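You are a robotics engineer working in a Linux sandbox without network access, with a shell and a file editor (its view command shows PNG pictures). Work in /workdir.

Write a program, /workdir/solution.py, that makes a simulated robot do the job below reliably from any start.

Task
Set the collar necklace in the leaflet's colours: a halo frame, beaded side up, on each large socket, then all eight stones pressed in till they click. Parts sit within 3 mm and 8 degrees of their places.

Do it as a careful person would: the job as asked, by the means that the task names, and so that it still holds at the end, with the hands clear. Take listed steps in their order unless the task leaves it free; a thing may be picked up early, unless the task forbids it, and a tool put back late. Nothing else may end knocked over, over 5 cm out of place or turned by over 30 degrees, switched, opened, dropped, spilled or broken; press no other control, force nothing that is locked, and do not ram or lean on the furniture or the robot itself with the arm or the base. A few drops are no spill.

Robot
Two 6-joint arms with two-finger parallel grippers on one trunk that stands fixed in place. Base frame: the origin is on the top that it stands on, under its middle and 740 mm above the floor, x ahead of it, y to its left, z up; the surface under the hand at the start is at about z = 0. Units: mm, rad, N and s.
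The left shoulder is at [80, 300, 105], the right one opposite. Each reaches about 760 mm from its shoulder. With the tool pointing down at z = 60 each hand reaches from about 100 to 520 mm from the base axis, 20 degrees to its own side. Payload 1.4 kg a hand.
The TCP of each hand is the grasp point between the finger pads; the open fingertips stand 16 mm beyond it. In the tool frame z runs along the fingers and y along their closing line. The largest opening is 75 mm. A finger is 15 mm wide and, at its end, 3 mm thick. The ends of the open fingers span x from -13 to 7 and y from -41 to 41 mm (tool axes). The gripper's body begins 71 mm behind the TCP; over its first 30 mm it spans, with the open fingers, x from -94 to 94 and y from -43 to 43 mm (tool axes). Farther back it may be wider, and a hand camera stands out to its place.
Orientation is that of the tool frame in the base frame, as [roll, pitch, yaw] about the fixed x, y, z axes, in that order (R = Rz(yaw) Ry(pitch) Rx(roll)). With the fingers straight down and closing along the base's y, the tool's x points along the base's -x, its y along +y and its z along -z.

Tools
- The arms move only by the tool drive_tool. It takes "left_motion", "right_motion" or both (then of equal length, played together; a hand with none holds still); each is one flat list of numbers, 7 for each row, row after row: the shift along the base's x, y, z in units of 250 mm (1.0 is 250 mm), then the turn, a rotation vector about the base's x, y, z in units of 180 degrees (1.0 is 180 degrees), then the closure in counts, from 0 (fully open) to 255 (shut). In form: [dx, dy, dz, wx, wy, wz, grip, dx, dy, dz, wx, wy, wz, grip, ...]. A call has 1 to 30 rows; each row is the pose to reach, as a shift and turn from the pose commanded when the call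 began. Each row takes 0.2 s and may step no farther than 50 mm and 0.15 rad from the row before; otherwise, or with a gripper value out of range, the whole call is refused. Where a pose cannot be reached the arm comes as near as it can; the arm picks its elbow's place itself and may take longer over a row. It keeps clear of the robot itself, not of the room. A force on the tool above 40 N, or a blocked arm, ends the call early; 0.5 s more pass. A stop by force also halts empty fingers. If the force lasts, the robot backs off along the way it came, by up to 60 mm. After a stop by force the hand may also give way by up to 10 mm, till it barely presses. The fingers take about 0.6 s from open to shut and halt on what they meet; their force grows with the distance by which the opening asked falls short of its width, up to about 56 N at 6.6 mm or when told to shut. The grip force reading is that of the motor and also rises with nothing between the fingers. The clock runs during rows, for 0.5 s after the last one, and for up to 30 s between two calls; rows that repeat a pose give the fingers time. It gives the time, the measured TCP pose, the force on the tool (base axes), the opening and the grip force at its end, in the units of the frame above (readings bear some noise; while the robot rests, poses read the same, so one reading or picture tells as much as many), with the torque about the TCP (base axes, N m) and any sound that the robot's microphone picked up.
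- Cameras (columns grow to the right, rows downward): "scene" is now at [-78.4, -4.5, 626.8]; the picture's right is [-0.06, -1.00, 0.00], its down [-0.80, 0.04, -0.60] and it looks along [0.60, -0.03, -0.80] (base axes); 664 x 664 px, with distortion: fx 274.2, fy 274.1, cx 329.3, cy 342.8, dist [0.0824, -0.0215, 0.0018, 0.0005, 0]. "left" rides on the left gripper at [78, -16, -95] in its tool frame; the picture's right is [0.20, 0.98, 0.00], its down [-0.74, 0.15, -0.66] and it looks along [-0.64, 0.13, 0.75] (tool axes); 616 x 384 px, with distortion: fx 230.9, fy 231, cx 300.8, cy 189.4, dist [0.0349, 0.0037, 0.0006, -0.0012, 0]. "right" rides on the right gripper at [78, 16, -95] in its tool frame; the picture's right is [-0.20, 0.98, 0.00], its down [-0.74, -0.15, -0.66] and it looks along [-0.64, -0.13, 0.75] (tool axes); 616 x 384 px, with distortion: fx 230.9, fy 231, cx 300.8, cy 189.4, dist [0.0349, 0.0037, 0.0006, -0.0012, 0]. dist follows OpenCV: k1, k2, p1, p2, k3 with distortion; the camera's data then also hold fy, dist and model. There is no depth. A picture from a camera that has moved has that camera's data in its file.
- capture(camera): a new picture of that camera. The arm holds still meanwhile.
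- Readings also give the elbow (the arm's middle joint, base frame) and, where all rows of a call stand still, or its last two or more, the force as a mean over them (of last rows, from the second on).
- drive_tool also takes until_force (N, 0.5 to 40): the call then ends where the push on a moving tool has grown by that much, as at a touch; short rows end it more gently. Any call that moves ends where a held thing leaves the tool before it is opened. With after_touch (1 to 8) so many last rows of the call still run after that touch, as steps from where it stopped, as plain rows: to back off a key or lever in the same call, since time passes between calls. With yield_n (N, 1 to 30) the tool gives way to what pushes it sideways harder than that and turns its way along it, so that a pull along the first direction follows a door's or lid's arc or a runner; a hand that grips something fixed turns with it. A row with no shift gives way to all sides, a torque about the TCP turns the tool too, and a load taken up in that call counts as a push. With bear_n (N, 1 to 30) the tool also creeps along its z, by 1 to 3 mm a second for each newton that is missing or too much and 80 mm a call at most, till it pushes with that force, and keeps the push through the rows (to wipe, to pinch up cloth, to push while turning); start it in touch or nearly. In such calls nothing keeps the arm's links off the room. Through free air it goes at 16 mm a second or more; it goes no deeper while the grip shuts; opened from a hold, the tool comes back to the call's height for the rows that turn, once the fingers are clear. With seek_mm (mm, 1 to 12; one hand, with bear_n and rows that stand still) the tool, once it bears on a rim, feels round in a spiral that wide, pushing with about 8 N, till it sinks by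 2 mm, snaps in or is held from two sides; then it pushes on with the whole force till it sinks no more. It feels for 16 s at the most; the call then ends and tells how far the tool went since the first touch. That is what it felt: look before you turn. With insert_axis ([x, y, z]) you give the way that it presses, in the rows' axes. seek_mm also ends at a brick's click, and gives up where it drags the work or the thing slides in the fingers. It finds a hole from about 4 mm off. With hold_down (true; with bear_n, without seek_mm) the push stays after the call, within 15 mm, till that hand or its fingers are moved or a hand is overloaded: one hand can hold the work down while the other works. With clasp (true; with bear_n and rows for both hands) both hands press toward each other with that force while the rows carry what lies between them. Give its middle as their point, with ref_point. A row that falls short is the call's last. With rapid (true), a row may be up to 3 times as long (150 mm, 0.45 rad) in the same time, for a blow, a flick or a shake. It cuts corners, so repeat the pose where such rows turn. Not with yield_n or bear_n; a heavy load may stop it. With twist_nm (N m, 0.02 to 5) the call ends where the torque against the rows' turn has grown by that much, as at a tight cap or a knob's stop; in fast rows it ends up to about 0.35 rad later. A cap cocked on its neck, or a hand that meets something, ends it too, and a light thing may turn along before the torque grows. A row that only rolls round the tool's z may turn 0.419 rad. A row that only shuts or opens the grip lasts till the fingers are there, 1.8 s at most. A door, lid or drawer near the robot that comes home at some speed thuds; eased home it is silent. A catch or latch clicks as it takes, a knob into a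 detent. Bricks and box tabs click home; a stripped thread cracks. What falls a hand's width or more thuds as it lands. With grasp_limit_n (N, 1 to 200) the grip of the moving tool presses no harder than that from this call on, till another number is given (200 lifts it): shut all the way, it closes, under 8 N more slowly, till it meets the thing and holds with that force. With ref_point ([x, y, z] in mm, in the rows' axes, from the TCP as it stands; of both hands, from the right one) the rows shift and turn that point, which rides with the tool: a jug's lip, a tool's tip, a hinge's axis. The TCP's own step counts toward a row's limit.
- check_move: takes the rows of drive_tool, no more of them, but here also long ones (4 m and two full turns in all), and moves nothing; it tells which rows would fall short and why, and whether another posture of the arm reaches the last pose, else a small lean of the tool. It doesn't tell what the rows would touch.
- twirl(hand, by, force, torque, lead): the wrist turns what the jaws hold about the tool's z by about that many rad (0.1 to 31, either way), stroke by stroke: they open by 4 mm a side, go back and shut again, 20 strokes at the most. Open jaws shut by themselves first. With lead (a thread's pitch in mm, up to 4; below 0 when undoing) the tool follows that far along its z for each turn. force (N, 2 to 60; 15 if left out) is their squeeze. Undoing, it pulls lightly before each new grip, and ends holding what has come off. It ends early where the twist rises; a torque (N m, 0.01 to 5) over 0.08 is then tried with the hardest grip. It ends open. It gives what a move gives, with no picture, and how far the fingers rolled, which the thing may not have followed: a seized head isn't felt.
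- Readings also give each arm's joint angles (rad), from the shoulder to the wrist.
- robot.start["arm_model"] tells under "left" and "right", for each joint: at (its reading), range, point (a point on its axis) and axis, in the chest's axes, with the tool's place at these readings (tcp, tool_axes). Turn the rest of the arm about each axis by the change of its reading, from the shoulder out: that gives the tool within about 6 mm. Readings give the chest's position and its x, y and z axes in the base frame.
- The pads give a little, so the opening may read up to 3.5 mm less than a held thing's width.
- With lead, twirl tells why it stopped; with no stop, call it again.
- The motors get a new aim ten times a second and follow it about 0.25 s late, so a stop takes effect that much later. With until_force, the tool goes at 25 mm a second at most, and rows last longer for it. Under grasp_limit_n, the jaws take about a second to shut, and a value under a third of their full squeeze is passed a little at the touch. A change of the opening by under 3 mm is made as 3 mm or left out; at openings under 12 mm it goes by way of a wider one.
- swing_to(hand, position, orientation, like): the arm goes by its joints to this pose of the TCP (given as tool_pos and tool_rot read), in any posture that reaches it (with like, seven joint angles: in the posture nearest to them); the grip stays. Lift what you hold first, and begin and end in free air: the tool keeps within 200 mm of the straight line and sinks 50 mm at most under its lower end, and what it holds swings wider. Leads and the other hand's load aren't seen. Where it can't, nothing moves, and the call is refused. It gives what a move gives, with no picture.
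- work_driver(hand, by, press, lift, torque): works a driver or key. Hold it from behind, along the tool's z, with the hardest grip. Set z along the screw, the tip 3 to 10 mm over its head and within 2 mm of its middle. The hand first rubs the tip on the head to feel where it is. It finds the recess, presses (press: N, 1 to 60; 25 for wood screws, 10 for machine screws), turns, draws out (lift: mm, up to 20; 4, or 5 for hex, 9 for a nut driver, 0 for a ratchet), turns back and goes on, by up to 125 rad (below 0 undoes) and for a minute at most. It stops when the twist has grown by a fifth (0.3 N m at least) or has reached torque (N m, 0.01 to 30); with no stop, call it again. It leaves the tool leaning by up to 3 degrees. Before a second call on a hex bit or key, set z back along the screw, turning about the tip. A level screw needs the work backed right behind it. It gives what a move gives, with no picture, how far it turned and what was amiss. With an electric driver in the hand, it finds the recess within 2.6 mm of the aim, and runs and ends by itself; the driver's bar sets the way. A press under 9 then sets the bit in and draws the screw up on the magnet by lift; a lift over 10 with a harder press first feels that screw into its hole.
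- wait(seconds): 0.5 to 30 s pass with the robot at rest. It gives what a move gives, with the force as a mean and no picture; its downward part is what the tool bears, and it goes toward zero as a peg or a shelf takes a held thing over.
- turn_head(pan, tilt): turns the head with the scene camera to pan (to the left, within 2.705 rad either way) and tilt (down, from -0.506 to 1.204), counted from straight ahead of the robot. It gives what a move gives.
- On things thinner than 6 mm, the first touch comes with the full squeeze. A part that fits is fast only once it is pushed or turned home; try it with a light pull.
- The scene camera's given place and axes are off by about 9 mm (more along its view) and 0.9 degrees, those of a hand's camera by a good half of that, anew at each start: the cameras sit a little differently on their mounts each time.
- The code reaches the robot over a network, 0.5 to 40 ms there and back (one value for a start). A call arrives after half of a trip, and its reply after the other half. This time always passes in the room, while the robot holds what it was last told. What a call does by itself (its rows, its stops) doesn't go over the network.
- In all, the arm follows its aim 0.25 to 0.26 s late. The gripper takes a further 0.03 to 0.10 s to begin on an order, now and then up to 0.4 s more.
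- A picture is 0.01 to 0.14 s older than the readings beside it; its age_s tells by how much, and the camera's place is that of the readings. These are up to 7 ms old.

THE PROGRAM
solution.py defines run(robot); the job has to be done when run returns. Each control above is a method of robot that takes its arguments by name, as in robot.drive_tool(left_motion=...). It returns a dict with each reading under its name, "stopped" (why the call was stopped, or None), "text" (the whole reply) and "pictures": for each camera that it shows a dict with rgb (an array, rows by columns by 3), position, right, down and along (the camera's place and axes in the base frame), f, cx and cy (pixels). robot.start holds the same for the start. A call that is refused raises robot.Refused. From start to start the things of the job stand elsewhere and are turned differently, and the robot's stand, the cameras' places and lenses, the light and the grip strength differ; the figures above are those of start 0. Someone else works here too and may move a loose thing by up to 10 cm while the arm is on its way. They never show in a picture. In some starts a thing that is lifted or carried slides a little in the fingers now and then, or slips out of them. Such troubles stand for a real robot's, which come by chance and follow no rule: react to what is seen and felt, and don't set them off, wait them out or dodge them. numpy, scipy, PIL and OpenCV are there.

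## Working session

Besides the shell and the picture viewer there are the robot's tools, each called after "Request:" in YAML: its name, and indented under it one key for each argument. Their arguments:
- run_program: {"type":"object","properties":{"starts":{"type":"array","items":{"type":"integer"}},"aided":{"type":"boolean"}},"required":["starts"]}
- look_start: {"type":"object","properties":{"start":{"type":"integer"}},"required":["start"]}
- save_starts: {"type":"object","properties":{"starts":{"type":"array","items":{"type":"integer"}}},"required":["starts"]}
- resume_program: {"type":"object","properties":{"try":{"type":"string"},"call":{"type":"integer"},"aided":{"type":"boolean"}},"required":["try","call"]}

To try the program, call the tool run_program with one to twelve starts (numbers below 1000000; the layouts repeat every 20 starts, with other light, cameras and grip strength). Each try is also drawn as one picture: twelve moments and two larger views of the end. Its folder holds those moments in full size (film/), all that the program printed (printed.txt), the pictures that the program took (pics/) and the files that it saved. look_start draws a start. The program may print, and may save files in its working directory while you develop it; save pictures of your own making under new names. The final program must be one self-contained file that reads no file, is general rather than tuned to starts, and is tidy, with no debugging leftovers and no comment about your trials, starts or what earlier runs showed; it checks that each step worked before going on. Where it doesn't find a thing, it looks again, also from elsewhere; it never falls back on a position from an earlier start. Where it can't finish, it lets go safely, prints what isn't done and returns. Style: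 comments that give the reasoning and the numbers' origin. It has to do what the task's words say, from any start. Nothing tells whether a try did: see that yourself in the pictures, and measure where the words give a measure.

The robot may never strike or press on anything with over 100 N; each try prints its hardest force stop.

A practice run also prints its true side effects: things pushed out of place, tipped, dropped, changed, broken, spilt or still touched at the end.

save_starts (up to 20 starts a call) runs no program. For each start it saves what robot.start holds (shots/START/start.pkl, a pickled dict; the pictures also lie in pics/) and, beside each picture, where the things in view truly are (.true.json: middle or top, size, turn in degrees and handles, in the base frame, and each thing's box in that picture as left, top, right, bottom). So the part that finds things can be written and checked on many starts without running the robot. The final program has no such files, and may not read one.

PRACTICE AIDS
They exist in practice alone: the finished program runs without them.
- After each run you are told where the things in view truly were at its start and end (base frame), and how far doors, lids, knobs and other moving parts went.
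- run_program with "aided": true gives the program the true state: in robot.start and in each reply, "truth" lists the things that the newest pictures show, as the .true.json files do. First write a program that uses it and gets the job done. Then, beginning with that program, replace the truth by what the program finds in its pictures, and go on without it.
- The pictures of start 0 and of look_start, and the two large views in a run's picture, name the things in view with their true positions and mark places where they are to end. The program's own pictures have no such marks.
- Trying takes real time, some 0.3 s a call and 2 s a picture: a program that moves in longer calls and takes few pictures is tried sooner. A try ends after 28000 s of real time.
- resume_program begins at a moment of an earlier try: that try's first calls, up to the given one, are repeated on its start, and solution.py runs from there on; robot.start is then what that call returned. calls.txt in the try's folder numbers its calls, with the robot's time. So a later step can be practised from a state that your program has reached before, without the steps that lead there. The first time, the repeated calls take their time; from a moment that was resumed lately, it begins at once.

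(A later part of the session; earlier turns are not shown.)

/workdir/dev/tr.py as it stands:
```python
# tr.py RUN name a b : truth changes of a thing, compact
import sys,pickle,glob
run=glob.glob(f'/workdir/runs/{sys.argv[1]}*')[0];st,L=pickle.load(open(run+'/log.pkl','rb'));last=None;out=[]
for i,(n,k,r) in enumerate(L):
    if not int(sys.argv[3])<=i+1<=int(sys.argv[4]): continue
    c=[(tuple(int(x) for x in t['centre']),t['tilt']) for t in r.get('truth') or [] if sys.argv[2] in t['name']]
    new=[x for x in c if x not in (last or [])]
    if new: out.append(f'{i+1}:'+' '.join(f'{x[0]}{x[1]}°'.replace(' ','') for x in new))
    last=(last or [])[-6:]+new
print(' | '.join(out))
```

```bash
cd /workdir && cat src/50_ground.py && cat dev/brief.py dev/calls.py dev/tail.py && ls runs/022_start219 runs/022_start217
```

```text
# ------------------------------------------------------- room for the hands

class Ground:
    """A height map of everything that a hand could touch, in cells of 1 mm."""
    LOW, CELLS = np.array([-480.0, -640.0]), (860, 1280)

    def __init__(self, collar, robot_parts, parts=()):
        xs, ys = (low + np.arange(count) for low, count in zip(self.LOW, self.CELLS))
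        beyond = np.maximum(np.abs(xs)[:, None] - BOARD_HALF[0], np.abs(ys) - BOARD_HALF[1])
        self.z = np.where(beyond > 0, 0, np.where(beyond > -RIM_WIDTH, RIM_Z, BOARD_Z)).astype(np.float32)
        self.z += np.maximum(xs - LEAFLET_X + 4, 0)[:, None] / np.tan(LEAFLET_LEAN)
        lying = flat_pose(*collar)
        cells = np.round(collar[:2] - self.LOW).astype(int) + np.mgrid[-135:136, -135:136].reshape(2, -1).T
        cells = cells[on_collar((cells + self.LOW - collar[:2]) @ lying[:2, :2])]
        self.z[tuple(cells.T)] = np.maximum(self.z[tuple(cells.T)], PLATE_Z)
        self.flat = self.z.copy()
        discs = [(*p[:2], 4.5, SOCKET_Z) for p in apply(lying, SOCKETS)]
        discs += [(*p, POST_R, POST_Z) for p in POSTS] + [(x, y, r, HOLDER_Z) for x, y, r, _ in HOLDERS]
        discs += [(*p.centre[:2], p.shape.radius, p.top) for p in parts] + robot_parts
        self.robot_parts = robot_parts
        for x, y, radius, z in discs:
            rows, columns = (np.flatnonzero(np.abs(d) <= radius) for d in (xs - x, ys - y))
            inside = np.hypot(xs[rows, None] - x, ys[columns] - y) <= radius
            self.z[np.ix_(rows, columns)] = np.maximum(self.z[np.ix_(rows, columns)], z * inside)
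        self.wide = {0: self.z}

    def height(self, points, margin=0, layer=None):
        """The highest thing within margin of each point."""
        if margin not in self.wide:
            disc = cv2.getStructuringElement(cv2.MORPH_ELLIPSE, (2 * margin + 1,) * 2)
            self.wide[margin] = cv2.dilate(self.z, disc)
        cell = np.clip(np.round(np.asarray(points)[..., :2] - self.LOW), 0, np.array(self.CELLS) - 1).astype(int)
        return (self.wide[margin] if layer is None else layer)[cell[..., 0], cell[..., 1]]

    def support(self, points):
        """The height of the table, the board or the collar's plate."""
        return self.height(points, layer=self.flat)

    def open(self, points):
        """Whether a part could lie there: between the mast and the leaflet, and not within the robot."""
        return np.all([points[..., 0] < LEAFLET_X - 8, points[..., 0] > self.robot_parts[0][0] + 20]
                      + [norm(points[..., :2] - (x, y)) > radius + 8 for x, y, radius, z in self.robot_parts if z > 1], 0)

    def edges(self):
        """Points on all that the map knows to show an edge, the ruler at the near rim and the leaflet's foot."""
        marked = (cv2.morphologyEx(self.z, cv2.MORPH_GRADIENT, np.ones((2, 2))) > 1.9) | (self.z > self.flat)
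        marked &= self.z < 40
        x, y = (-self.LOW).astype(int)
        marked[x - 137:x - 131, y - 240:y + 240] = marked[x + int(LEAFLET_X) - 5:x + int(LEAFLET_X) + 5] = True
        top, foot = (way(self.z, np.ones((3, 3)))[marked] for way in (cv2.dilate, cv2.erode))
        return np.concatenate([np.c_[np.argwhere(marked) + self.LOW, z] for z in (top, (top + foot) / 2, foot)])

    def depth(self, points, margin=0):
        return (self.height(points, margin) - points[..., 2]).max()

    def crowding(self, arm, T, shut, opening):
        """The cost of a pose for a hand that opens between two widths; infinite where it would hit."""
        # The hand's lean is good to about a degree, which is 2 mm at its body.
        body = apply(T, arm.body)
        if self.depth(body, 6) > -3:
            return np.inf
        fingers = apply(T, finger_cloud(shut, opening))
        depths = np.array([self.depth(fingers, margin) for margin in (0, 1, 2, 4)])
        if depths[0] > 1.2:
            return np.inf
        return np.clip(depths - 0.3, 0, 1.5) @ [3.0, 2.0, 1.0, 0.3] + 0.2 * np.clip(self.depth(body, 12) + 9, 0, 10)


@lru_cache(maxsize=None)
def finger_cloud(shut, opening):
    """Points on both fingers as they move between two widths. They widen away from the camera."""
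    points = []
    for z in np.r_[16.5, 14.4, 12, 9, 6:-58:-5]:
        far = np.interp(z, (-57, 14.4, 16.5), (-100, -6.4, -5.5))
        thick = np.interp(z, (-57, -35, -11, 16.5), (25, 17.5, 7.6, 3.0))
        xs, ys = np.linspace(far, 6.2, 7), np.linspace(shut / 2, opening / 2 + thick, 4)
        points.append(np.stack(np.broadcast_arrays(xs[:, None], np.r_[ys, -ys], z), -1).reshape(-1, 3))
    return np.concatenate(points)
# brief.py RUN : one line per handled part
import sys,glob,re
for run in sorted(glob.glob(f'/workdir/runs/{sys.argv[1]}*')):
    print('##',run.split('/')[-1]);line=''
    for n in open(run+'/notes.txt'):
        n=re.sub(r'\s+',' ',n.strip()).replace('[ ','[').replace(' ]',']');m=re.match(r'\[(\d+)\] (.*)',n)
        if not m: continue
        i,t=m.groups()
        if t.startswith('== '): print(line);line=f'{i} '+t[10:].replace(' stone','').replace(' large','L').replace(' mini','M');g=0
        elif t.startswith('grip'): line+=' g'+t[t.rfind(' ',0,t.find('(')-1):].replace("'",'').replace(' ','')
        elif t.startswith('gauge'):
            g+=1
            if g==1: line+=' h'+t[6:t.find(']')+1]
            else:
                d=[float(x) for x in re.findall(r'\[(.*?)\]',t)[1].split()]
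                if max(map(abs,d))>.5: line+=f' SL{i}{d[:2]}'
        elif t.startswith('stud down') or t.startswith('frame down') or t.startswith('top down'): line+=f' {t[0]}{i}'+t[t.find('['):]
        elif t.startswith('press'):
            if 'snap' in t: line+=' SNAP'+t.split()[1]
        elif t.startswith('down'): line+=' SET'+t[4:]
        elif t.startswith('!!'): line+=f' !!{i}'+t[2:]
        elif t.startswith('Trace'): line+=' TRACEBACK'
    print(line)
# calls.py RUN a b : readings of calls a..b
import sys,glob,pickle,numpy as np
np.set_printoptions(precision=1,suppress=True,linewidth=200)
run=glob.glob(f'/workdir/runs/{sys.argv[1]}*')[0];st,L=pickle.load(open(run+'/log.pkl','rb'))
for i in range(int(sys.argv[2]),int(sys.argv[3])+1):
    n,k,r=L[i-1]
    if n!='drive_tool': print(i,n,k);continue
    s='left' if 'left_motion' in k else 'right';m=np.array(k[s+'_motion']).reshape(-1,7)
    print(i,s,len(m),m[-1,:3]*250,m[-1,3:6]*180,int(m[-1,6]),'pos',np.array(r[s+'_tool_pos']),'F',np.array(r[s+'_contact_force']),'q',np.degrees(r[s+'_joint angles'])[[0,1,3,4,5,6]],'w',r[s+'_grip_width'],r.get('heard') or '',(r['stopped'] or '')[:40])

import pickle as _pk, time as _tm, traceback as _tb
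np.set_printoptions(precision=2,suppress=True,linewidth=200)
_NOTES=[];_LOG=[];_EV=[]
def note(*a):
    s=' '.join(f'{x:.2f}' if isinstance(x,(float,np.floating)) else str(x) for x in a);_NOTES.append(f'[{len(_LOG)}] '+s)
    if globals().get('_ECHO'): print(_NOTES[-1])
def event(kind,**k):
    import copy
    _EV.append((len(_LOG),kind,copy.deepcopy(k)))
class _Spy:
    def __init__(s,r): s._r=r;s.start=r.start;s.Refused=r.Refused;s.truth=r.start.get('truth')
    def __getattr__(s,n):
        def f(**k):
            r=getattr(s._r,n)(**k);c=dict(r)
            if r.get('pictures'): c['pictures']={h:{**P,'rgb':cv2.imencode('.png',np.asarray(P['rgb']))[1]} for h,P in r['pictures'].items()}
            if r.get('truth'): s.truth=r['truth']
            _LOG.append((n,k,c));return r
        return f
_run=globals().get('run')
def run(robot):
    t=_tm.time()
    try: _run(_Spy(robot))
    except Exception: note(_tb.format_exc());print(_tb.format_exc()[-900:])
    finally:
        _pk.dump((robot.start,_LOG),open('log.pkl','wb'));open('notes.txt','w').write('\n'.join(_NOTES)+'\n');_pk.dump(_EV,open('ev.pkl','wb'))
        print('calls',len(_LOG),'real s',round(_tm.time()-t),'cpu',round(_tm.process_time()))
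runs/022_start217:
calls.txt
ev.pkl
film
film.png
log.pkl
notes.txt
pics
printed.txt
solution.py

runs/022_start219:
calls.txt
ev.pkl
film
film.png
log.pkl
notes.txt
pics
printed.txt
solution.py
```

```bash
cd /workdir && grep -n -E "==|!!|rake|grip |blocked|travel" runs/022_start219/notes.txt | tail -90 | cut -c1-200
```

```text
270:[547] travel right [ 11.23 -31.66  38.  ] depth -15.69 0
271:[549] travel right [ -2.38 -26.02  38.  ] depth -16.19 0
272:[551] travel right [  9.31 -46.26  38.  ] depth -15.38 0
274:[554] == handle purple large stone [  1.13 -38.03  16.42] 1.13 -> 2
275:[554] grip purple large stone 0.11 ('right', 35, 0, 1.2, 1.4, 9)
276:[554] travel right [  2.55 -37.08  28.26] depth -16.78 0
285:[579] travel right [-36.15  16.85  33.26] depth -25.02 0
287:[582] travel right [-51.76   1.05  31.26] depth -23.96 0
295:[603] travel right [-58.28 -85.72  38.  ] depth -14.17 0
296:[605] travel right [-71.89 -80.08  38.  ] depth -17.82 0
297:[607] travel right [ -60.2  -100.33   38.  ] depth -18.27 0
299:[610] == handle pink large stone [-68.39 -92.41  16.9 ] 0.00 -> 3
300:[610] grip pink large stone 0.05 ('right', 35, 0, 1.2, 1.4, 9)
301:[610] travel right [-67.   -91.44  28.7 ] depth -16.40 0
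313:[637] travel right [-26.32 -19.73  33.21] depth -24.12 0
315:[640] travel right [-41.9  -35.35  31.21] depth -22.08 0
323:[673] travel right [ 112.2  -192.41   38.  ] depth -13.52 0
324:[675] travel right [ 121.17 -204.1    38.  ] depth -14.58 0
325:[677] travel right [ 112.2  -215.79   38.  ] depth -16.29 0
327:[679] == handle teal large stone [ 109.09 -204.08   16.9 ] 0.00 -> 4
328:[679] grip teal large stone 0.43 ('right', 85, 0, 1.2, 1.4, 9)
329:[679] travel right [ 109.24 -202.38   28.7 ] depth -16.71 0
338:[704] travel right [  5.07 -53.34  33.96] depth -21.82 0
340:[707] travel right [-13.4  -64.86  31.96] depth -23.66 0
348:[735] travel right [-285.8   151.73   38.  ] depth -13.28 0
349:[742] travel right [-306.46  160.29   38.  ] depth -25.98 1
350:[754] travel right [-287.42  145.68   38.  ] depth -25.12 1
353:[757] == handle white mini stone [-300.14  152.39    7.96] 35.00 -> 5
354:[760] grip white mini stone 5.78 ('right', 10, 10, 1.2, 2.4, 9)
355:[761] travel right [-297.61  152.99   20.28] depth -24.61 0
359:[779] blocked 2.34 [1.2, 4.2, -0.7]
360:[779] !!  the right hand meets something 2.3 mm over its aim
361:[789] travel right [-283.76  153.62   38.  ] depth -24.43 0
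362:[794] travel right [-301.91  164.1    38.  ] depth -26.33 1
363:[803] travel right [-284.18  156.75   38.  ] depth 512.53 2
364:[803] !!  the right hand can't reach where it should go
365:[815] travel right [-283.76  153.62   38.  ] depth -26.08 1
366:[822] travel right [-304.42  162.17   38.  ] depth -26.34 1
367:[832] travel right [-284.18  156.75   38.  ] depth 509.26 2
368:[832] !!  the right hand can't reach where it should go
369:[837] travel right [-284.18  150.49   38.  ] depth -28.04 1
370:[843] travel right [-306.34  159.67   38.  ] depth -26.29 1
371:[851] travel right [-284.18  156.75   38.  ] depth 506.79 2
372:[851] !!  the right hand can't reach where it should go
373:[855] travel right [-155.34 -137.38   38.  ] depth -26.55 1
374:[860] travel right [-152.42 -159.54   38.  ] depth -26.00 0
375:[867] travel right [-164.52 -138.59   38.  ] depth -26.24 1
377:[870] == handle red mini stone [-158.46 -149.48    8.75] 0.00 -> 6
378:[873] grip red mini stone 2.26 ('right', 0, 0, 1.2, 1.4, 9)
379:[874] travel right [-156.76 -149.48   19.25] depth -25.94 0
388:[888] travel right [-83.62   0.87  31.23] depth -23.83 0
396:[917] travel right [-283.76  153.62   38.  ] depth -25.77 0
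397:[922] travel right [-306.34  159.67   38.  ] depth -26.31 1
398:[930] travel right [-284.18  156.75   38.  ] depth 505.89 2
399:[930] !!  the right hand can't reach where it should go
400:[933] travel right [-284.18  156.75   38.  ] depth 506.00 2
401:[933] !!  the right hand can't reach where it should go
402:[941] travel right [-283.76  153.62   38.  ] depth -26.04 1
403:[947] travel right [-304.42  162.17   38.  ] depth -26.32 1
404:[958] travel right [-284.18  156.75   38.  ] depth 509.52 2
405:[958] !!  the right hand can't reach where it should go
406:[966] travel right [-284.18  150.49   38.  ] depth -29.49 1
407:[972] travel right [-301.91  164.1    38.  ] depth -26.29 1
408:[980] travel right [-284.18  156.75   38.  ] depth 512.50 2
409:[980] !!  the right hand can't reach where it should go
410:[987] travel right [-285.39  147.57   38.  ] depth -26.35 1
411:[992] travel right [-301.91  164.1    38.  ] depth -26.02 1
412:[998] travel right [-284.18  156.75   38.  ] depth 512.60 2
413:[998] !!  the right hand can't reach where it should go
414:[1008] travel right [-283.76  153.62   38.  ] depth -26.00 1
415:[1015] travel right [-306.34  159.67   38.  ] depth -26.31 1
416:[1025] travel right [-284.18  156.75   38.  ] depth 506.91 2
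417:[1025] !!  the right hand can't reach where it should go
418:[1032] travel right [-284.18  150.49   38.  ] depth -29.03 1
419:[1038] travel right [-301.91  164.1    38.  ] depth -26.29 1
420:[1043] travel right [-284.18  156.75   38.  ] depth 512.59 2
421:[1043] !!  the right hand can't reach where it should go
422:[1050] travel right [-304.42  162.17   38.  ] depth -26.13 0
423:[1058] travel right [-285.39  147.57   38.  ] depth -29.85 1
424:[1068] travel right [-283.76  153.62   38.  ] depth -35.36 0
427:[1070] == handle white mini stone [-300.4   152.31    7.96] 35.00 -> 5
428:[1072] grip white mini stone 7.14 ('right', -10, 10, 1.2, 2.3, 9)
429:[1073] travel right [-297.82  152.3    20.29] depth -26.21 0
433:[1089] blocked 2.04 [0.1, 1.2, 1.8]
440:[1101] travel right [-58.36 -87.03  21.02] depth -25.42 0
445:[1112] travel right [  0.84 -55.89  55.  ] depth -21.44 0
446:[1114] travel right [-31.72 -53.54  55.  ] depth -32.35 0
447:[1116] travel right [-40.97 -15.91  55.  ] depth -32.83 0
448:[1118] travel right [-66.77   6.11  55.  ] depth -27.06 0
455:[1121] travel right [-127.92 -270.24  125.  ] depth -35.62 0
```

```bash
cd /workdir && sed -n 345,460p runs/022_start219/notes.txt | grep -v travel | cut -c1-260; python3 dev/calls.py 022_start219 760 782 | cut -c1-220; python3 dev/calls.py 022_start219 1073 1112 | cut -c1-220
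```

```text
[723] press 12 None [-16.25 -66.32   9.68] [0.9, -0.2, 12.3] None
[724] press 18 snap [-16.09 -66.25   8.16] [1.7, 0.6, 16.7] None
[727] eased 19.20 6.60
[757] pale 0.99 [161.43 158.7  148.53]
[757] inspect white mini stone [-295.74  150.8     6.55] -> ('white mini stone', array([-300.14,  152.39,    7.96]), 35, 0.31)
[757] == handle white mini stone [-300.14  152.39    7.96] 35.00 -> 5
[760] grip white mini stone 5.78 ('right', 10, 10, 1.2, 2.4, 9)
[764] sight [1.27 0.52 0.07] 0.24 0.31
[766] steer 2 [-1.24  0.83 -1.01]
[768] sight [1.71 0.33 0.1 ] 0.22 0.31
[779] blocked 2.34 [1.2, 4.2, -0.7]
[779] !!  the right hand meets something 2.3 mm over its aim
[803] !!  the right hand can't reach where it should go
[832] !!  the right hand can't reach where it should go
[851] !!  the right hand can't reach where it should go
[870] inspect red mini stone [-158.47 -149.07    8.75] -> ('red mini stone', array([-158.46, -149.48,    8.75]), 0, 0.59)
[870] == handle red mini stone [-158.46 -149.48    8.75] 0.00 -> 6
[873] grip red mini stone 2.26 ('right', 0, 0, 1.2, 1.4, 9)
[877] sight [0.13 0.19 0.01] 0.51 0.59
[879] steer 2 [0.53 0.66 0.65]
[881] sight [ 0.31 -0.13  0.03] 0.62 0.59
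[883] sight [-0.1   0.1  -0.01] 0.72 0.59
[883] steer 2 [ 0.1  -0.21 -0.27]
[884] soft 12.50
[886] gauge [ 1.36 -0.33 13.32] [ 0.23 -0.33 -0.1 ] 0.41 w 11.50 free [ 0.   -0.01 -0.  ] [ 0.   -0.14  0.  ] 0.41
[888] gauge [ 1.3 -0.1 13.4] [-0.06  0.23  0.08] 0.48 w 11.50 free [0.22 0.14 0.08] [0.   4.73 0.  ] 0.48
[891] gauge [ 1.44 -0.21 13.37] [ 0.14 -0.11 -0.03] 0.29 w 11.50 free [-0.08 -0.04 -0.03] [ 0.   -3.32  0.  ] 0.32
[902] steer 11 [-0.28  0.21 -0.01]
[904] gauge [ 1.12  0.13 13.47] [-0.32  0.34  0.1 ] 0.24 w 11.50 free [0.23 0.25 0.14] [0.   9.15 0.  ] 0.30
[904] stud down 6 0 [ 0.16 -0.04 -3.01]
[905] press 12 None [-84.83  -0.09   9.92] [-2.5, -1.2, 11.6] None
[906] press 18 snap [-84.55  -0.29   8.87] [-1.7, 0.2, 15.9] None
[909] eased 12.20 7.50
[930] !!  the right hand can't reach where it should go
[933] !!  the right hand can't reach where it should go
[958] !!  the right hand can't reach where it should go
[980] !!  the right hand can't reach where it should go
[998] !!  the right hand can't reach where it should go
[1025] !!  the right hand can't reach where it should go
[1043] !!  the right hand can't reach where it should go
[1070] pale 0.99 [170.5  169.69 161.13]
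[1070] inspect white mini stone [-297.16  153.24    8.13] -> ('white mini stone', array([-300.4 ,  152.31,    7.96]), 35, 0.29)
[1070] == handle white mini stone [-300.4   152.31    7.96] 35.00 -> 5
[1072] grip white mini stone 7.14 ('right', -10, 10, 1.2, 2.3, 9)
[1076] sight [1.99 0.59 0.09] 0.27 0.29
[1079] steer 3 [ 1.3  -0.32 -0.06]
[1081] sight [ 0.54 -0.24  0.03] 0.32 0.29
[1089] blocked 2.04 [0.1, 1.2, 1.8]
[1095] sight [-1.37  0.31 -0.08] 0.22 0.29
[1095] steer 13 [-2.05  0.36  0.28]
[1096] soft 13.00
[1098] gauge [ 6.1  -0.44 14.91] [ 1.55 -0.44 -0.03] 0.13 w 12.00 free [ 0.06 -0.04 -0.19] [ 0.  16.4  0. ] 0.15
[1100] gauge [ 6.96 -0.07 15.11] [0.86 0.37 0.2 ] 0.04 w 12.00 free [-0.05  0.21  0.01] [0.   0.55 0.  ] 0.04
[1100] down [-60. -90.   8.] 5.14 43.40 33.40
[1104] gauge [ 8.14  0.31 15.33] [1.18 0.38 0.22] 0.10 w 12.00 free [-0.23  0.78 -0.03] [0.   6.08 0.  ] 0.15
[1106] steer 2 [-0.44 -0.61 -0.73]
[1108] touch [ 0.01 -2.34 -2.31]
[1110] eased 13.00 6.80
[1120] check 0 ('teal large stone', array([-0.31,  0.31,  0.4 ]), 0, 0.95)
[1120] check 1 ('pink large stone', array([-0.43,  0.27,  0.4 ]), 0, 1.07)
[1120] check 2 ('purple large stone', array([-0.38,  0.17,  0.4 ]), 0, 0.98)
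[1120] check 3 ('pink large stone', array([-0.39,  0.12,  0.4 ]), 0, 0.87)
[1120] check 4 ('teal large stone', array([-0.27, -0.  ,  0.4 ]), 0, 1.05)
[1120] check 6 ('red mini stone', array([-0.49,  0.3 ,  0.4 ]), 0, 0.73)
760 check_move {'right_motion': [0.5880927885209596, -0.38583193853579817, 0.13235087721679206, 0.007510042209705388, 0.00590952234577949, 0.08307552506504086, 187, 0.9206692498572984, -0.9884990445894511, 0.238301178146
761 check_move {'right_motion': [0.012457689603014388, 0.0019287746628560854, 0.017157069236250207, 0.002887010847575682, 0.0020973359324598802, 0.015631144583456023, 187, 0.009992560534566224, 0.005002179935166168, 0.01
762 right 11 [-7.1  7.9  3.4] [ 2.8 12.  39.6] 180 pos [80.8 94.7 55.7] F [-1.5 -4.3 -1. ] q [77.4 36.6 74.3 74.7 81.3 69.3] w 22.2  
763 right 4 [ -0.1  -2.3 -21.4] [-0.4  0.4  0.2] 180 pos [79.8 92.9 38.7] F [-0.9 -0.4  0.8] q [77.4 37.1 77.5 71.2 81.1 68.7] w 22.2  
764 capture {'camera': 'right'}
765 right 2 [ 3.8  0.7 -3.9] [ 0.1 -0.5 -0.2] 180 pos [81.8 93.2 35.1] F [-1.  -0.1  1.9] q [77.2 37.4 77.9 70.4 81.1 68.5] w 22.2  
766 capture {'camera': 'right'}
767 right 5 [ -3.3   1.1 -11.3] [-0.2  0.4 -0.4] 180 pos [80.2 95.  21.6] F [-0.6 -1.6  0.8] q [77.3 38.9 78.7 68.6 80.7 68.7] w 22.2  
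768 capture {'camera': 'right'}
769 right 2 [ 2.1 -2.1 -0.8] [-0.6  0.1 -0.4] 180 pos [81.3 94.5 21.4] F [-1.2 -2.3  0.9] q [77.1 39.  78.7 68.7 80.7 68.7] w 22.2  
770 right 2 [ 0.8 -0.3 -0.9] [-0.1  0.  -0.1] 180 pos [82.5 94.5 21.4] F [-1.4 -1.9  2.2] q [76.9 39.  78.7 68.7 80.7 68.7] w 22.2  
771 right 2 [-1.4 -0.2 -1. ] [-0.1  0.   0.2] 180 pos [82.3 94.6 21.4] F [ 0.3 -1.   2.3] q [77.  39.  78.7 68.7 80.7 68.7] w 22.2  
772 right 2 [-0.1 -0.3 -1.1] [-0.2  0.   0. ] 180 pos [81.8 94.4 21.2] F [-1.  -3.8  1.5] q [77.  39.  78.6 68.8 80.7 68.7] w 22.2  
773 right 2 [-0.1 -0.2 -1. ] [-0.1  0.   0. ] 180 pos [82.1 94.5 21.1] F [-0.8 -3.6  2.2] q [77.  39.  78.6 68.8 80.6 68.7] w 22.2  
774 right 2 [-0.1 -0.2 -0.9] [-0.1  0.  -0. ] 180 pos [81.9 94.7 21.1] F [-0.6 -0.5  3.1] q [77.  39.  78.6 68.7 80.6 68.7] w 22.2  
775 right 2 [-0.1 -0.2 -0.9] [-0.1  0.   0. ] 180 pos [82.2 94.8 21. ] F [0.4 0.9 5.2] q [76.9 39.1 78.6 68.7 80.6 68.7] w 22.2  
776 right 2 [-0.1 -0.6 -0.8] [-0.2  0.1  0. ] 180 pos [81.8 94.7 21. ] F [ 0.  -2.9  3.4] q [77.  39.2 78.4 69.  80.6 68.7] w 22.2  
777 right 2 [-0.3 -1.3 -0.6] [-0.4  0.1 -0. ] 180 pos [81.8 94.6 21. ] F [ 0.2 -0.2  5. ] q [77.  39.2 78.4 69.  80.6 68.7] w 22.2  
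778 right 2 [-0.1 -0.4 -0.8] [-0.2  0.   0. ] 180 pos [81.7 94.2 21.1] F [-0.8 -2.8  3.9] q [77.  39.2 78.4 69.1 80.6 68.7] w 22.2  
779 right 3 [ 2.4  6.6 13.9] [ 2.6 -0.7  0.2] 180 pos [82.3 94.9 22.1] F [ 1.2  4.2 -0.7] q [76.9 39.1 78.4 69.  80.5 68.6] w 22.2  
780 right 3 [0.6 0.6 0.9] [ 0.2  0.1 -0.1] 180 pos [82.3 94.8 22. ] F [-1.4 -0.7 -0.8] q [76.9 39.1 78.3 69.1 80.5 68.6] w 22.2  
781 check_move {'right_motion': [0.6261019806766462, -0.40666203966561637, 0.18715414644828782, 0.015479172048986183, -0.025651046687881915, -0.026104361760450657, 180, 0.9230380274726044, -1.0234174289742242, 0.33904408
782 check_move {'right_motion': [0.6261019806766462, -0.40666203966561637, 0.18715414644828782, 0.015479172048986183, -0.025651046687881915, -0.026104361760450657, 180, 0.9230380274726044, -1.0234174289742242, 0.33904408
1073 check_move {'right_motion': [-0.01779486510995116, 0.0009002902204797465, 0.013127738918129609, 0.0007059601481340621, -0.014352219549353857, -0.006643678281655666, 187, -0.03294030400377278, -0.0023373364054159536,
1074 right 6 [-18.   -2.9   6.3] [  0.2 -11.7  -9.5] 180 pos [78.6 94.1 56.4] F [2.4 3.9 0.6] q [76.8 29.8 84.9 67.7 80.1 88. ] w 22.2  
1075 right 4 [ -0.9  -3.3 -31.3] [-2.   0.2 -0.1] 180 pos [76.8 91.5 36.1] F [0.5 0.3 2.2] q [77.1 30.3 88.8 63.5 80.4 88.5] w 22.2  
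1076 capture {'camera': 'right'}
1077 right 4 [ 3.7  3.6 -0.3] [0.8 0.3 0.4] 180 pos [79.7 91.5 31.9] F [-1.5 -2.7 -0.4] q [76.7 31.  88.7 63.1 80.4 87.8] w 22.2  
1078 right 2 [3.2 2.3 8.6] [ 1.5 -0.4 -0.4] 180 pos [80.3 93.  32.4] F [-0.6  1.1 -1. ] q [76.6 30.9 88.7 62.8 80.4 87.9] w 22.2  
1079 capture {'camera': 'right'}
1080 right 5 [  0.1  -4.3 -21.8] [-2.2  0.5 -0.9] 180 pos [83.6 92.2 21.2] F [-0.6 -1.1  0.9] q [76.1 31.8 90.  60.9 80.5 88. ] w 22.2  
1081 capture {'camera': 'right'}
1082 right 2 [-2.5  0.2 -2.1] [-0.2  0.   0.4] 180 pos [82.5 93.2 19.9] F [ 1.1 -0.1  3.1] q [76.4 31.8 90.2 60.5 80.4 88.2] w 22.2  
1083 right 2 [-1.1 -0.6 -1.2] [-0.3  0.1  0.1] 180 pos [81.9 93.1 19.8] F [-0.2 -0.9  2.9] q [76.4 31.9 90.2 60.5 80.4 88.1] w 22.2  
1084 right 2 [-0.9 -0.6 -1. ] [-0.2  0.1  0.1] 180 pos [81.6 93.  19.8] F [ 0.8 -2.5  2.9] q [76.5 31.9 90.1 60.6 80.5 88.2] w 22.2  
1085 right 2 [-0.8 -0.4 -1. ] [-0.2  0.   0.1] 180 pos [81.6 93.  19.7] F [ 0.  -1.7  3.5] q [76.5 31.9 90.1 60.6 80.5 88.2] w 22.2  
1086 right 2 [-0.8 -0.5 -0.9] [-0.2  0.   0.1] 180 pos [81.4 92.9 19.7] F [ 0.9 -4.1  3.7] q [76.5 32.  90.  60.7 80.5 88.2] w 22.2  
1087 right 2 [-0.8 -0.5 -0.8] [-0.2  0.   0.1] 180 pos [81.4 93.  19.6] F [ 0.9 -3.3  4.3] q [76.5 32.  90.  60.7 80.5 88.2] w 22.2  
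1088 right 2 [-0.8 -0.6 -0.8] [-0.2  0.1  0.1] 180 pos [81.2 93.1 19.6] F [ 0.4 -4.5  4.7] q [76.5 32.  90.  60.7 80.5 88.2] w 22.2  
1089 right 3 [ 5.4  5.1 12.5] [ 2.4 -0.6 -0.4] 180 pos [82.2 93.3 20.4] F [0.1 1.2 1.8] q [76.4 32.  89.9 60.9 80.4 88.2] w 22.2  
1090 right 2 [-1.2 -1.9  0.1] [-0.5  0.1  0.1] 180 pos [82.  93.2 20.5] F [0.4 2.8 0.6] q [76.4 32.  89.9 60.9 80.4 88.2] w 22.2  
1091 right 2 [-0.9 -0.8  0.1] [-0.2  0.   0.1] 180 pos [81.7 93.  20.5] F [0.8 1.5 0.8] q [76.5 32.  89.9 60.9 80.4 88.3] w 22.2  
1092 right 2 [-0.7 -0.6  0. ] [-0.2  0.   0.1] 180 pos [81.4 92.8 20.4] F [ 0.8  0.6 -0.1] q [76.5 32.  89.9 60.9 80.4 88.2] w 22.2  
1093 right 2 [-0.7 -0.5  0. ] [-0.1  0.   0.1] 180 pos [81.4 92.8 20.4] F [ 1.2  0.9 -0.2] q [76.5 32.  89.9 60.9 80.4 88.2] w 22.2  
1094 right 2 [-0.7 -0.5  0. ] [-0.1  0.   0.1] 180 pos [81.1 92.3 20.4] F [ 0.7 -0.6  0.2] q [76.5 32.  89.9 61.1 80.5 88.2] w 22.2  
1095 capture {'camera': 'right'}
1096 right 8 [0. 0. 0.] [0. 0. 0.] 255 pos [78.1 89.7 20.5] F [ 0.  -1.7 -0.2] q [76.9 32.  89.8 61.9 80.5 88.3] w 13.0  
1097 right 4 [0. 0. 0.] [0. 0. 0.] 255 pos [78.  89.8 20.5] F [-0.5  0.8  0.6] q [76.9 32.  89.9 61.8 80.5 88.3] w 12.0  
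1098 capture {'camera': 'right'}
1099 right 8 [ 1.1  2.2 40. ] [ 1.1 -0.3 -0.2] 255 pos [79.  89.6 51.9] F [-0.1 -0.1 -2. ] q [76.8 30.3 85.2 68.3 80.5 88.2] w 12.0  
1100 capture {'camera': 'right'}
1101 check_move {'right_motion': [0.03257889872667943, -0.03233150333623826, -0.028330236777633702, -0.003991060885409009, -0.0004459079731704752, 0.010138013130584298, 255, 0.06233700046384547, -0.06297048479145041, -0.
1102 right 24 [ 234.3 -236.7   -4.9] [ 0.7  4.8 70. ] 255 pos [ 310.7 -142.6   55.6] F [-2.4 -2.3 -0.1] q [ 37.4  27.   90.5  74.6  94.1 -20.4] w 12.0  
1103 right 4 [ -0.3  -1.3 -18.1] [-0.1 -0.3  0.2] 255 pos [ 312.5 -141.9   41.4] F [-0.8  0.5  1.4] q [ 37.4  27.8  92.4  71.4  94.1 -20.8] w 12.0  
1104 capture {'camera': 'right'}
1105 right 4 [-0.1  0.3 -2.7] [ 1.1 -0.4 -0.1] 255 pos [ 311.4 -143.3   34.9] F [1.7 0.4 0.2] q [ 37.2  27.8  94.   69.7  94.1 -20.8] w 12.0  
1106 capture {'camera': 'right'}
1107 right 5 [-1.9 -1.5 -8.8] [-1.1  1.5 -0. ] 255 pos [ 311.  -145.7   29.8] F [ 0.4 -0.1  1.2] q [ 36.9  28.7  94.2  69.6  94.1 -21.2] w 12.0  
1108 capture {'camera': 'right'}
1109 right 2 [0.7 0.5 2.7] [ 0.3 -0.4 -0. ] 255 pos [ 311.1 -145.6   29.8] F [0.7 0.7 0.5] q [ 36.9  28.6  94.3  69.5  94.1 -21.2] w 12.0  
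1110 right 4 [0. 0. 0.] [0. 0. 0.] 255 pos [ 311.1 -145.4   29.7] F [1.2 1.2 0.2] q [ 37.   28.6  94.3  69.5  94.1 -21.2] w 13.0  
1111 right 5 [0. 0. 0.] [0. 0. 0.] 180 pos [ 311.2 -145.5   29.6] F [0.3 1.1 0.1] q [ 36.9  28.6  94.3  69.5  94.1 -21.2] w 22.0  
1112 right 8 [ 1.4  1.1 35. ] [ 0.9 -1.1 -0.1] 180 pos [ 310.8 -146.    56.8] F [ 0.5 -1.  -1.6] q [ 37.   26.7  90.7  74.9  94.1 -21.2] w 22.0  
```

```bash
cd /workdir && python3 dev/tr.py 022_start219 white 740 1125 | cut -c1-200 | tail -30; cat runs/022_start219/printed.txt | tail -20
```

```text
740:(68,100,6)0° (451,-14,16)0° | 1096:(67,97,6)18° | 1099:(67,97,37)18° | 1102:(306,-141,41)16° | 1103:(308,-140,27)16° | 1105:(307,-142,20)16° | 1107:(307,-145,15)16° | 1109:(451,-14,16)0° | 1111:(3
Setback: the right hand meets something 2.3 mm over its aim.
Setback: the right hand can't reach where it should go.
Setback: the right hand can't reach where it should go.
Setback: the right hand can't reach where it should go.
Setback: the right hand can't reach where it should go.
Setback: the right hand can't reach where it should go.
Setback: the right hand can't reach where it should go.
Setback: the right hand can't reach where it should go.
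Setback: the right hand can't reach where it should go.
Setback: the right hand can't reach where it should go.
Setback: the right hand can't reach where it should go.
Not done: the stone in socket 6, the stone in socket 8.
calls 1122 real s 898 cpu 176
```

```bash
cd /workdir && grep -n -E "==|!!|rake|grip |blocked" runs/022_start217/notes.txt | tail -62 | cut -c1-220; cat dev/tr.py dev/vc.py dev/pic.py
```

```text
504:[1373] rake right [-163.82  -84.34    7.29] [-168.18  -34.53    7.29] [-0.34 -0.03 -0.94] 66
506:[1375] !!  the right hand was stopped: stopped in row 11 (right hand): the arm was blocked (arm near the robot's body); the commanded pose is now the measured one
511:[1422] == handle red mini stone [-154.69 -105.      9.13] 19.18 -> 6
512:[1427] grip red mini stone inf None
514:[1509] rake? 15.54 inf
515:[1509] rake right [-161.47  -83.78    7.29] [-161.47  -33.78    7.29] [-0.34  0.   -0.94] 66
517:[1511] !!  the right hand was stopped: stopped in row 12 (right hand): the arm was blocked (arm near the robot's body); the commanded pose is now the measured one
522:[1561] == handle red mini stone [-154.54 -104.93    8.75] 0.00 -> 6
523:[1593] grip red mini stone inf None
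524:[1598] grip red mini stone inf None
526:[1670] rake? 14.57 inf
527:[1670] rake right [-163.9   -84.22    7.29] [-168.25  -34.41    7.29] [-0.34 -0.03 -0.94] 66
529:[1672] !!  the right hand was stopped: stopped in row 12 (right hand): the arm was blocked (arm near the robot's body); the commanded pose is now the measured one
535:[1681] == handle white mini stone [ 24.12 -47.11  16.75] 0.00 -> 7
536:[1710] grip white mini stone 0.89 ('right', 70, 0, 1.2, 1.4, 9)
559:[1791] == handle red mini stone [-154.53 -105.05    8.75] 0.00 -> 6
560:[1818] grip red mini stone inf None
561:[1823] grip red mini stone inf None
563:[1907] rake? 14.68 inf
564:[1907] rake right [-163.89  -84.33    7.29] [-168.24  -34.52    7.29] [-0.34 -0.03 -0.94] 66
566:[1909] !!  the right hand was stopped: stopped in row 11 (right hand): the arm was blocked (arm near the robot's body); the commanded pose is now the measured one
571:[1951] == handle red mini stone [-154.48 -105.03    8.75] 0.00 -> 6
572:[1975] grip red mini stone inf None
573:[1980] grip red mini stone inf None
575:[2029] rake? 13.80 inf
576:[2029] rake right [-163.84  -84.31    7.29] [-168.19  -34.5     7.29] [-0.34 -0.03 -0.94] 66
578:[2031] !!  the right hand was stopped: stopped in row 12 (right hand): the arm was blocked (arm near the robot's body); the commanded pose is now the measured one
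583:[2075] == handle red mini stone [-154.43 -105.09    8.75] 0.00 -> 6
584:[2105] grip red mini stone inf None
585:[2110] grip red mini stone inf None
587:[2171] rake? 14.25 inf
588:[2171] rake right [-163.78  -84.38    7.29] [-168.14  -34.57    7.29] [-0.34 -0.03 -0.94] 66
590:[2173] !!  the right hand was stopped: stopped in row 11 (right hand): the arm was blocked (arm near the robot's body); the commanded pose is now the measured one
595:[2221] == handle red mini stone [-154.7  -105.02    9.21] 17.52 -> 6
596:[2226] grip red mini stone inf None
598:[2310] rake? 15.66 inf
599:[2310] rake right [-161.52  -83.66    7.29] [-161.52  -33.66    7.29] [-0.34  0.   -0.94] 66
601:[2312] !!  the right hand was stopped: stopped in row 11 (right hand): the arm was blocked (arm near the robot's body); the commanded pose is now the measured one
606:[2364] == handle red mini stone [-154.41 -105.1     8.75] 0.00 -> 6
607:[2391] grip red mini stone inf None
608:[2396] grip red mini stone inf None
610:[2446] rake? 13.90 inf
611:[2446] rake right [-163.77  -84.39    7.29] [-168.13  -34.58    7.29] [-0.34 -0.03 -0.94] 66
613:[2448] !!  the right hand was stopped: stopped in row 12 (right hand): the arm was blocked (arm near the robot's body); the commanded pose is now the measured one
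618:[2487] == handle red mini stone [-154.48 -104.96    8.75] 0.00 -> 6
619:[2512] grip red mini stone inf None
620:[2517] grip red mini stone inf None
622:[2605] rake? 15.23 inf
623:[2605] rake right [-162.    -83.51    7.29] [-162.    -33.51    7.29] [-0.34  0.   -0.94] 66
625:[2607] !!  the right hand was stopped: stopped in row 11 (right hand): the arm was blocked (arm near the robot's body); the commanded pose is now the measured one
630:[2648] == handle red mini stone [-154.48 -105.03    8.75] 0.00 -> 6
631:[2676] grip red mini stone inf None
632:[2681] grip red mini stone inf None
634:[2738] rake? 14.00 inf
635:[2738] rake right [-163.84  -84.31    7.29] [-168.19  -34.5     7.29] [-0.34 -0.03 -0.94] 66
637:[2740] !!  the right hand was stopped: stopped in row 11 (right hand): the arm was blocked (arm near the robot's body); the commanded pose is now the measured one
642:[2780] == handle red mini stone [-154.74 -105.09    8.75] 0.00 -> 6
643:[2805] grip red mini stone inf None
644:[2810] grip red mini stone inf None
646:[2892] rake? 14.58 inf
647:[2892] rake right [-164.1   -84.38    7.29] [-168.46  -34.57    7.29] [-0.34 -0.03 -0.94] 66
649:[2894] !!  the right hand was stopped: stopped in row 12 (right hand): the arm was blocked (arm near the robot's body); the commanded pose is now the measured one
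# tr.py RUN name a b : truth changes of a thing, compact
import sys,pickle,glob
run=glob.glob(f'/workdir/runs/{sys.argv[1]}*')[0];st,L=pickle.load(open(run+'/log.pkl','rb'));last=None;out=[]
for i,(n,k,r) in enumerate(L):
    if not int(sys.argv[3])<=i+1<=int(sys.argv[4]): continue
    c=[(tuple(int(x) for x in t['centre']),t['tilt']) for t in r.get('truth') or [] if sys.argv[2] in t['name']]
    new=[x for x in c if x not in (last or [])]
    if new: out.append(f'{i+1}:'+' '.join(f'{x[0]}{x[1]}°'.replace(' ','') for x in new))
    last=(last or [])[-6:]+new
print(' | '.join(out))
# vc.py run.n ... : show inspect cases (3 views + up to 3 sights)
from bm import *
want=sys.argv[1:];rows=[]
C={f"{c['run']}.{c['n']}":c for w in {w.split('.')[0] for w in want} for c in cases(w,'inspect')}
for w in want:
    c=C[w];vs=[view(d) for d in c['views']];g=ground_of(vs[-1]);s=recognise_stone(vs,c['point']-2.35*UP,g);r=[]
    for v in vs:
        P=Patch(v,s.middle if s else c['point']);r+=[text(show(P,None,120,13),w),text(show(P,s,120,13),f'{s.score:.2f} t{tilt_of(s.axis)/DEG:.0f}' if s else '')]
    while len(r)<6: r.append(r[0]*0)
    for d in c['sights'][:1]+c['sights'][1:][-2:]:
        v=view(d);P=Patch(v,s.middle);f=fit_part(s,[P],P.shifts((1.5,1.5,.5)),rounds=8);r+=[text(show(P,None,120,13),str(v.n)),text(show(P,f,120,13),f'{f.score:.2f}')]
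    while len(r)<12: r.append(r[0]*0)
    rows+=r;print(w,c['truth'],s and (s.centre,s.axis))
sheet(rows,12)
# pic.py run mode idx...   mode: full | tip ; index = number of calls done (nearest capture at or before)
import sys,pickle,cv2,numpy as np,glob
run=glob.glob(f'/workdir/runs/{sys.argv[1]}*')[0];st,L=pickle.load(open(run+'/log.pkl','rb'));mode=sys.argv[2];o=[]
for a in sys.argv[3:]:
    i=int(a)
    while i>0 and L[i-1][0]!='capture': i-=1
    h,P=list(L[i-1][2]['pictures'].items())[0];im=cv2.imdecode(P['rgb'],1)[...,::-1]
    if h!='scene': im=im[::-1,::-1]
    else: im=cv2.resize(im[200:584,24:640],(616,384))
    if mode=='tip': im=cv2.resize(im[140:290,240:390],(300,300),interpolation=cv2.INTER_CUBIC)
    im=np.ascontiguousarray(im);cv2.putText(im,f'{i} {h}',(3,14),0,.5,(0,255,255),1);o.append(im)
n=min(len(o),5 if mode=='tip' else 3 if len(o)>4 else 2)
while len(o)%n: o.append(o[0]*0)
cv2.imwrite('/tmp/a.png',np.vstack([np.hstack(o[i:i+n]) for i in range(0,len(o),n)]))
```

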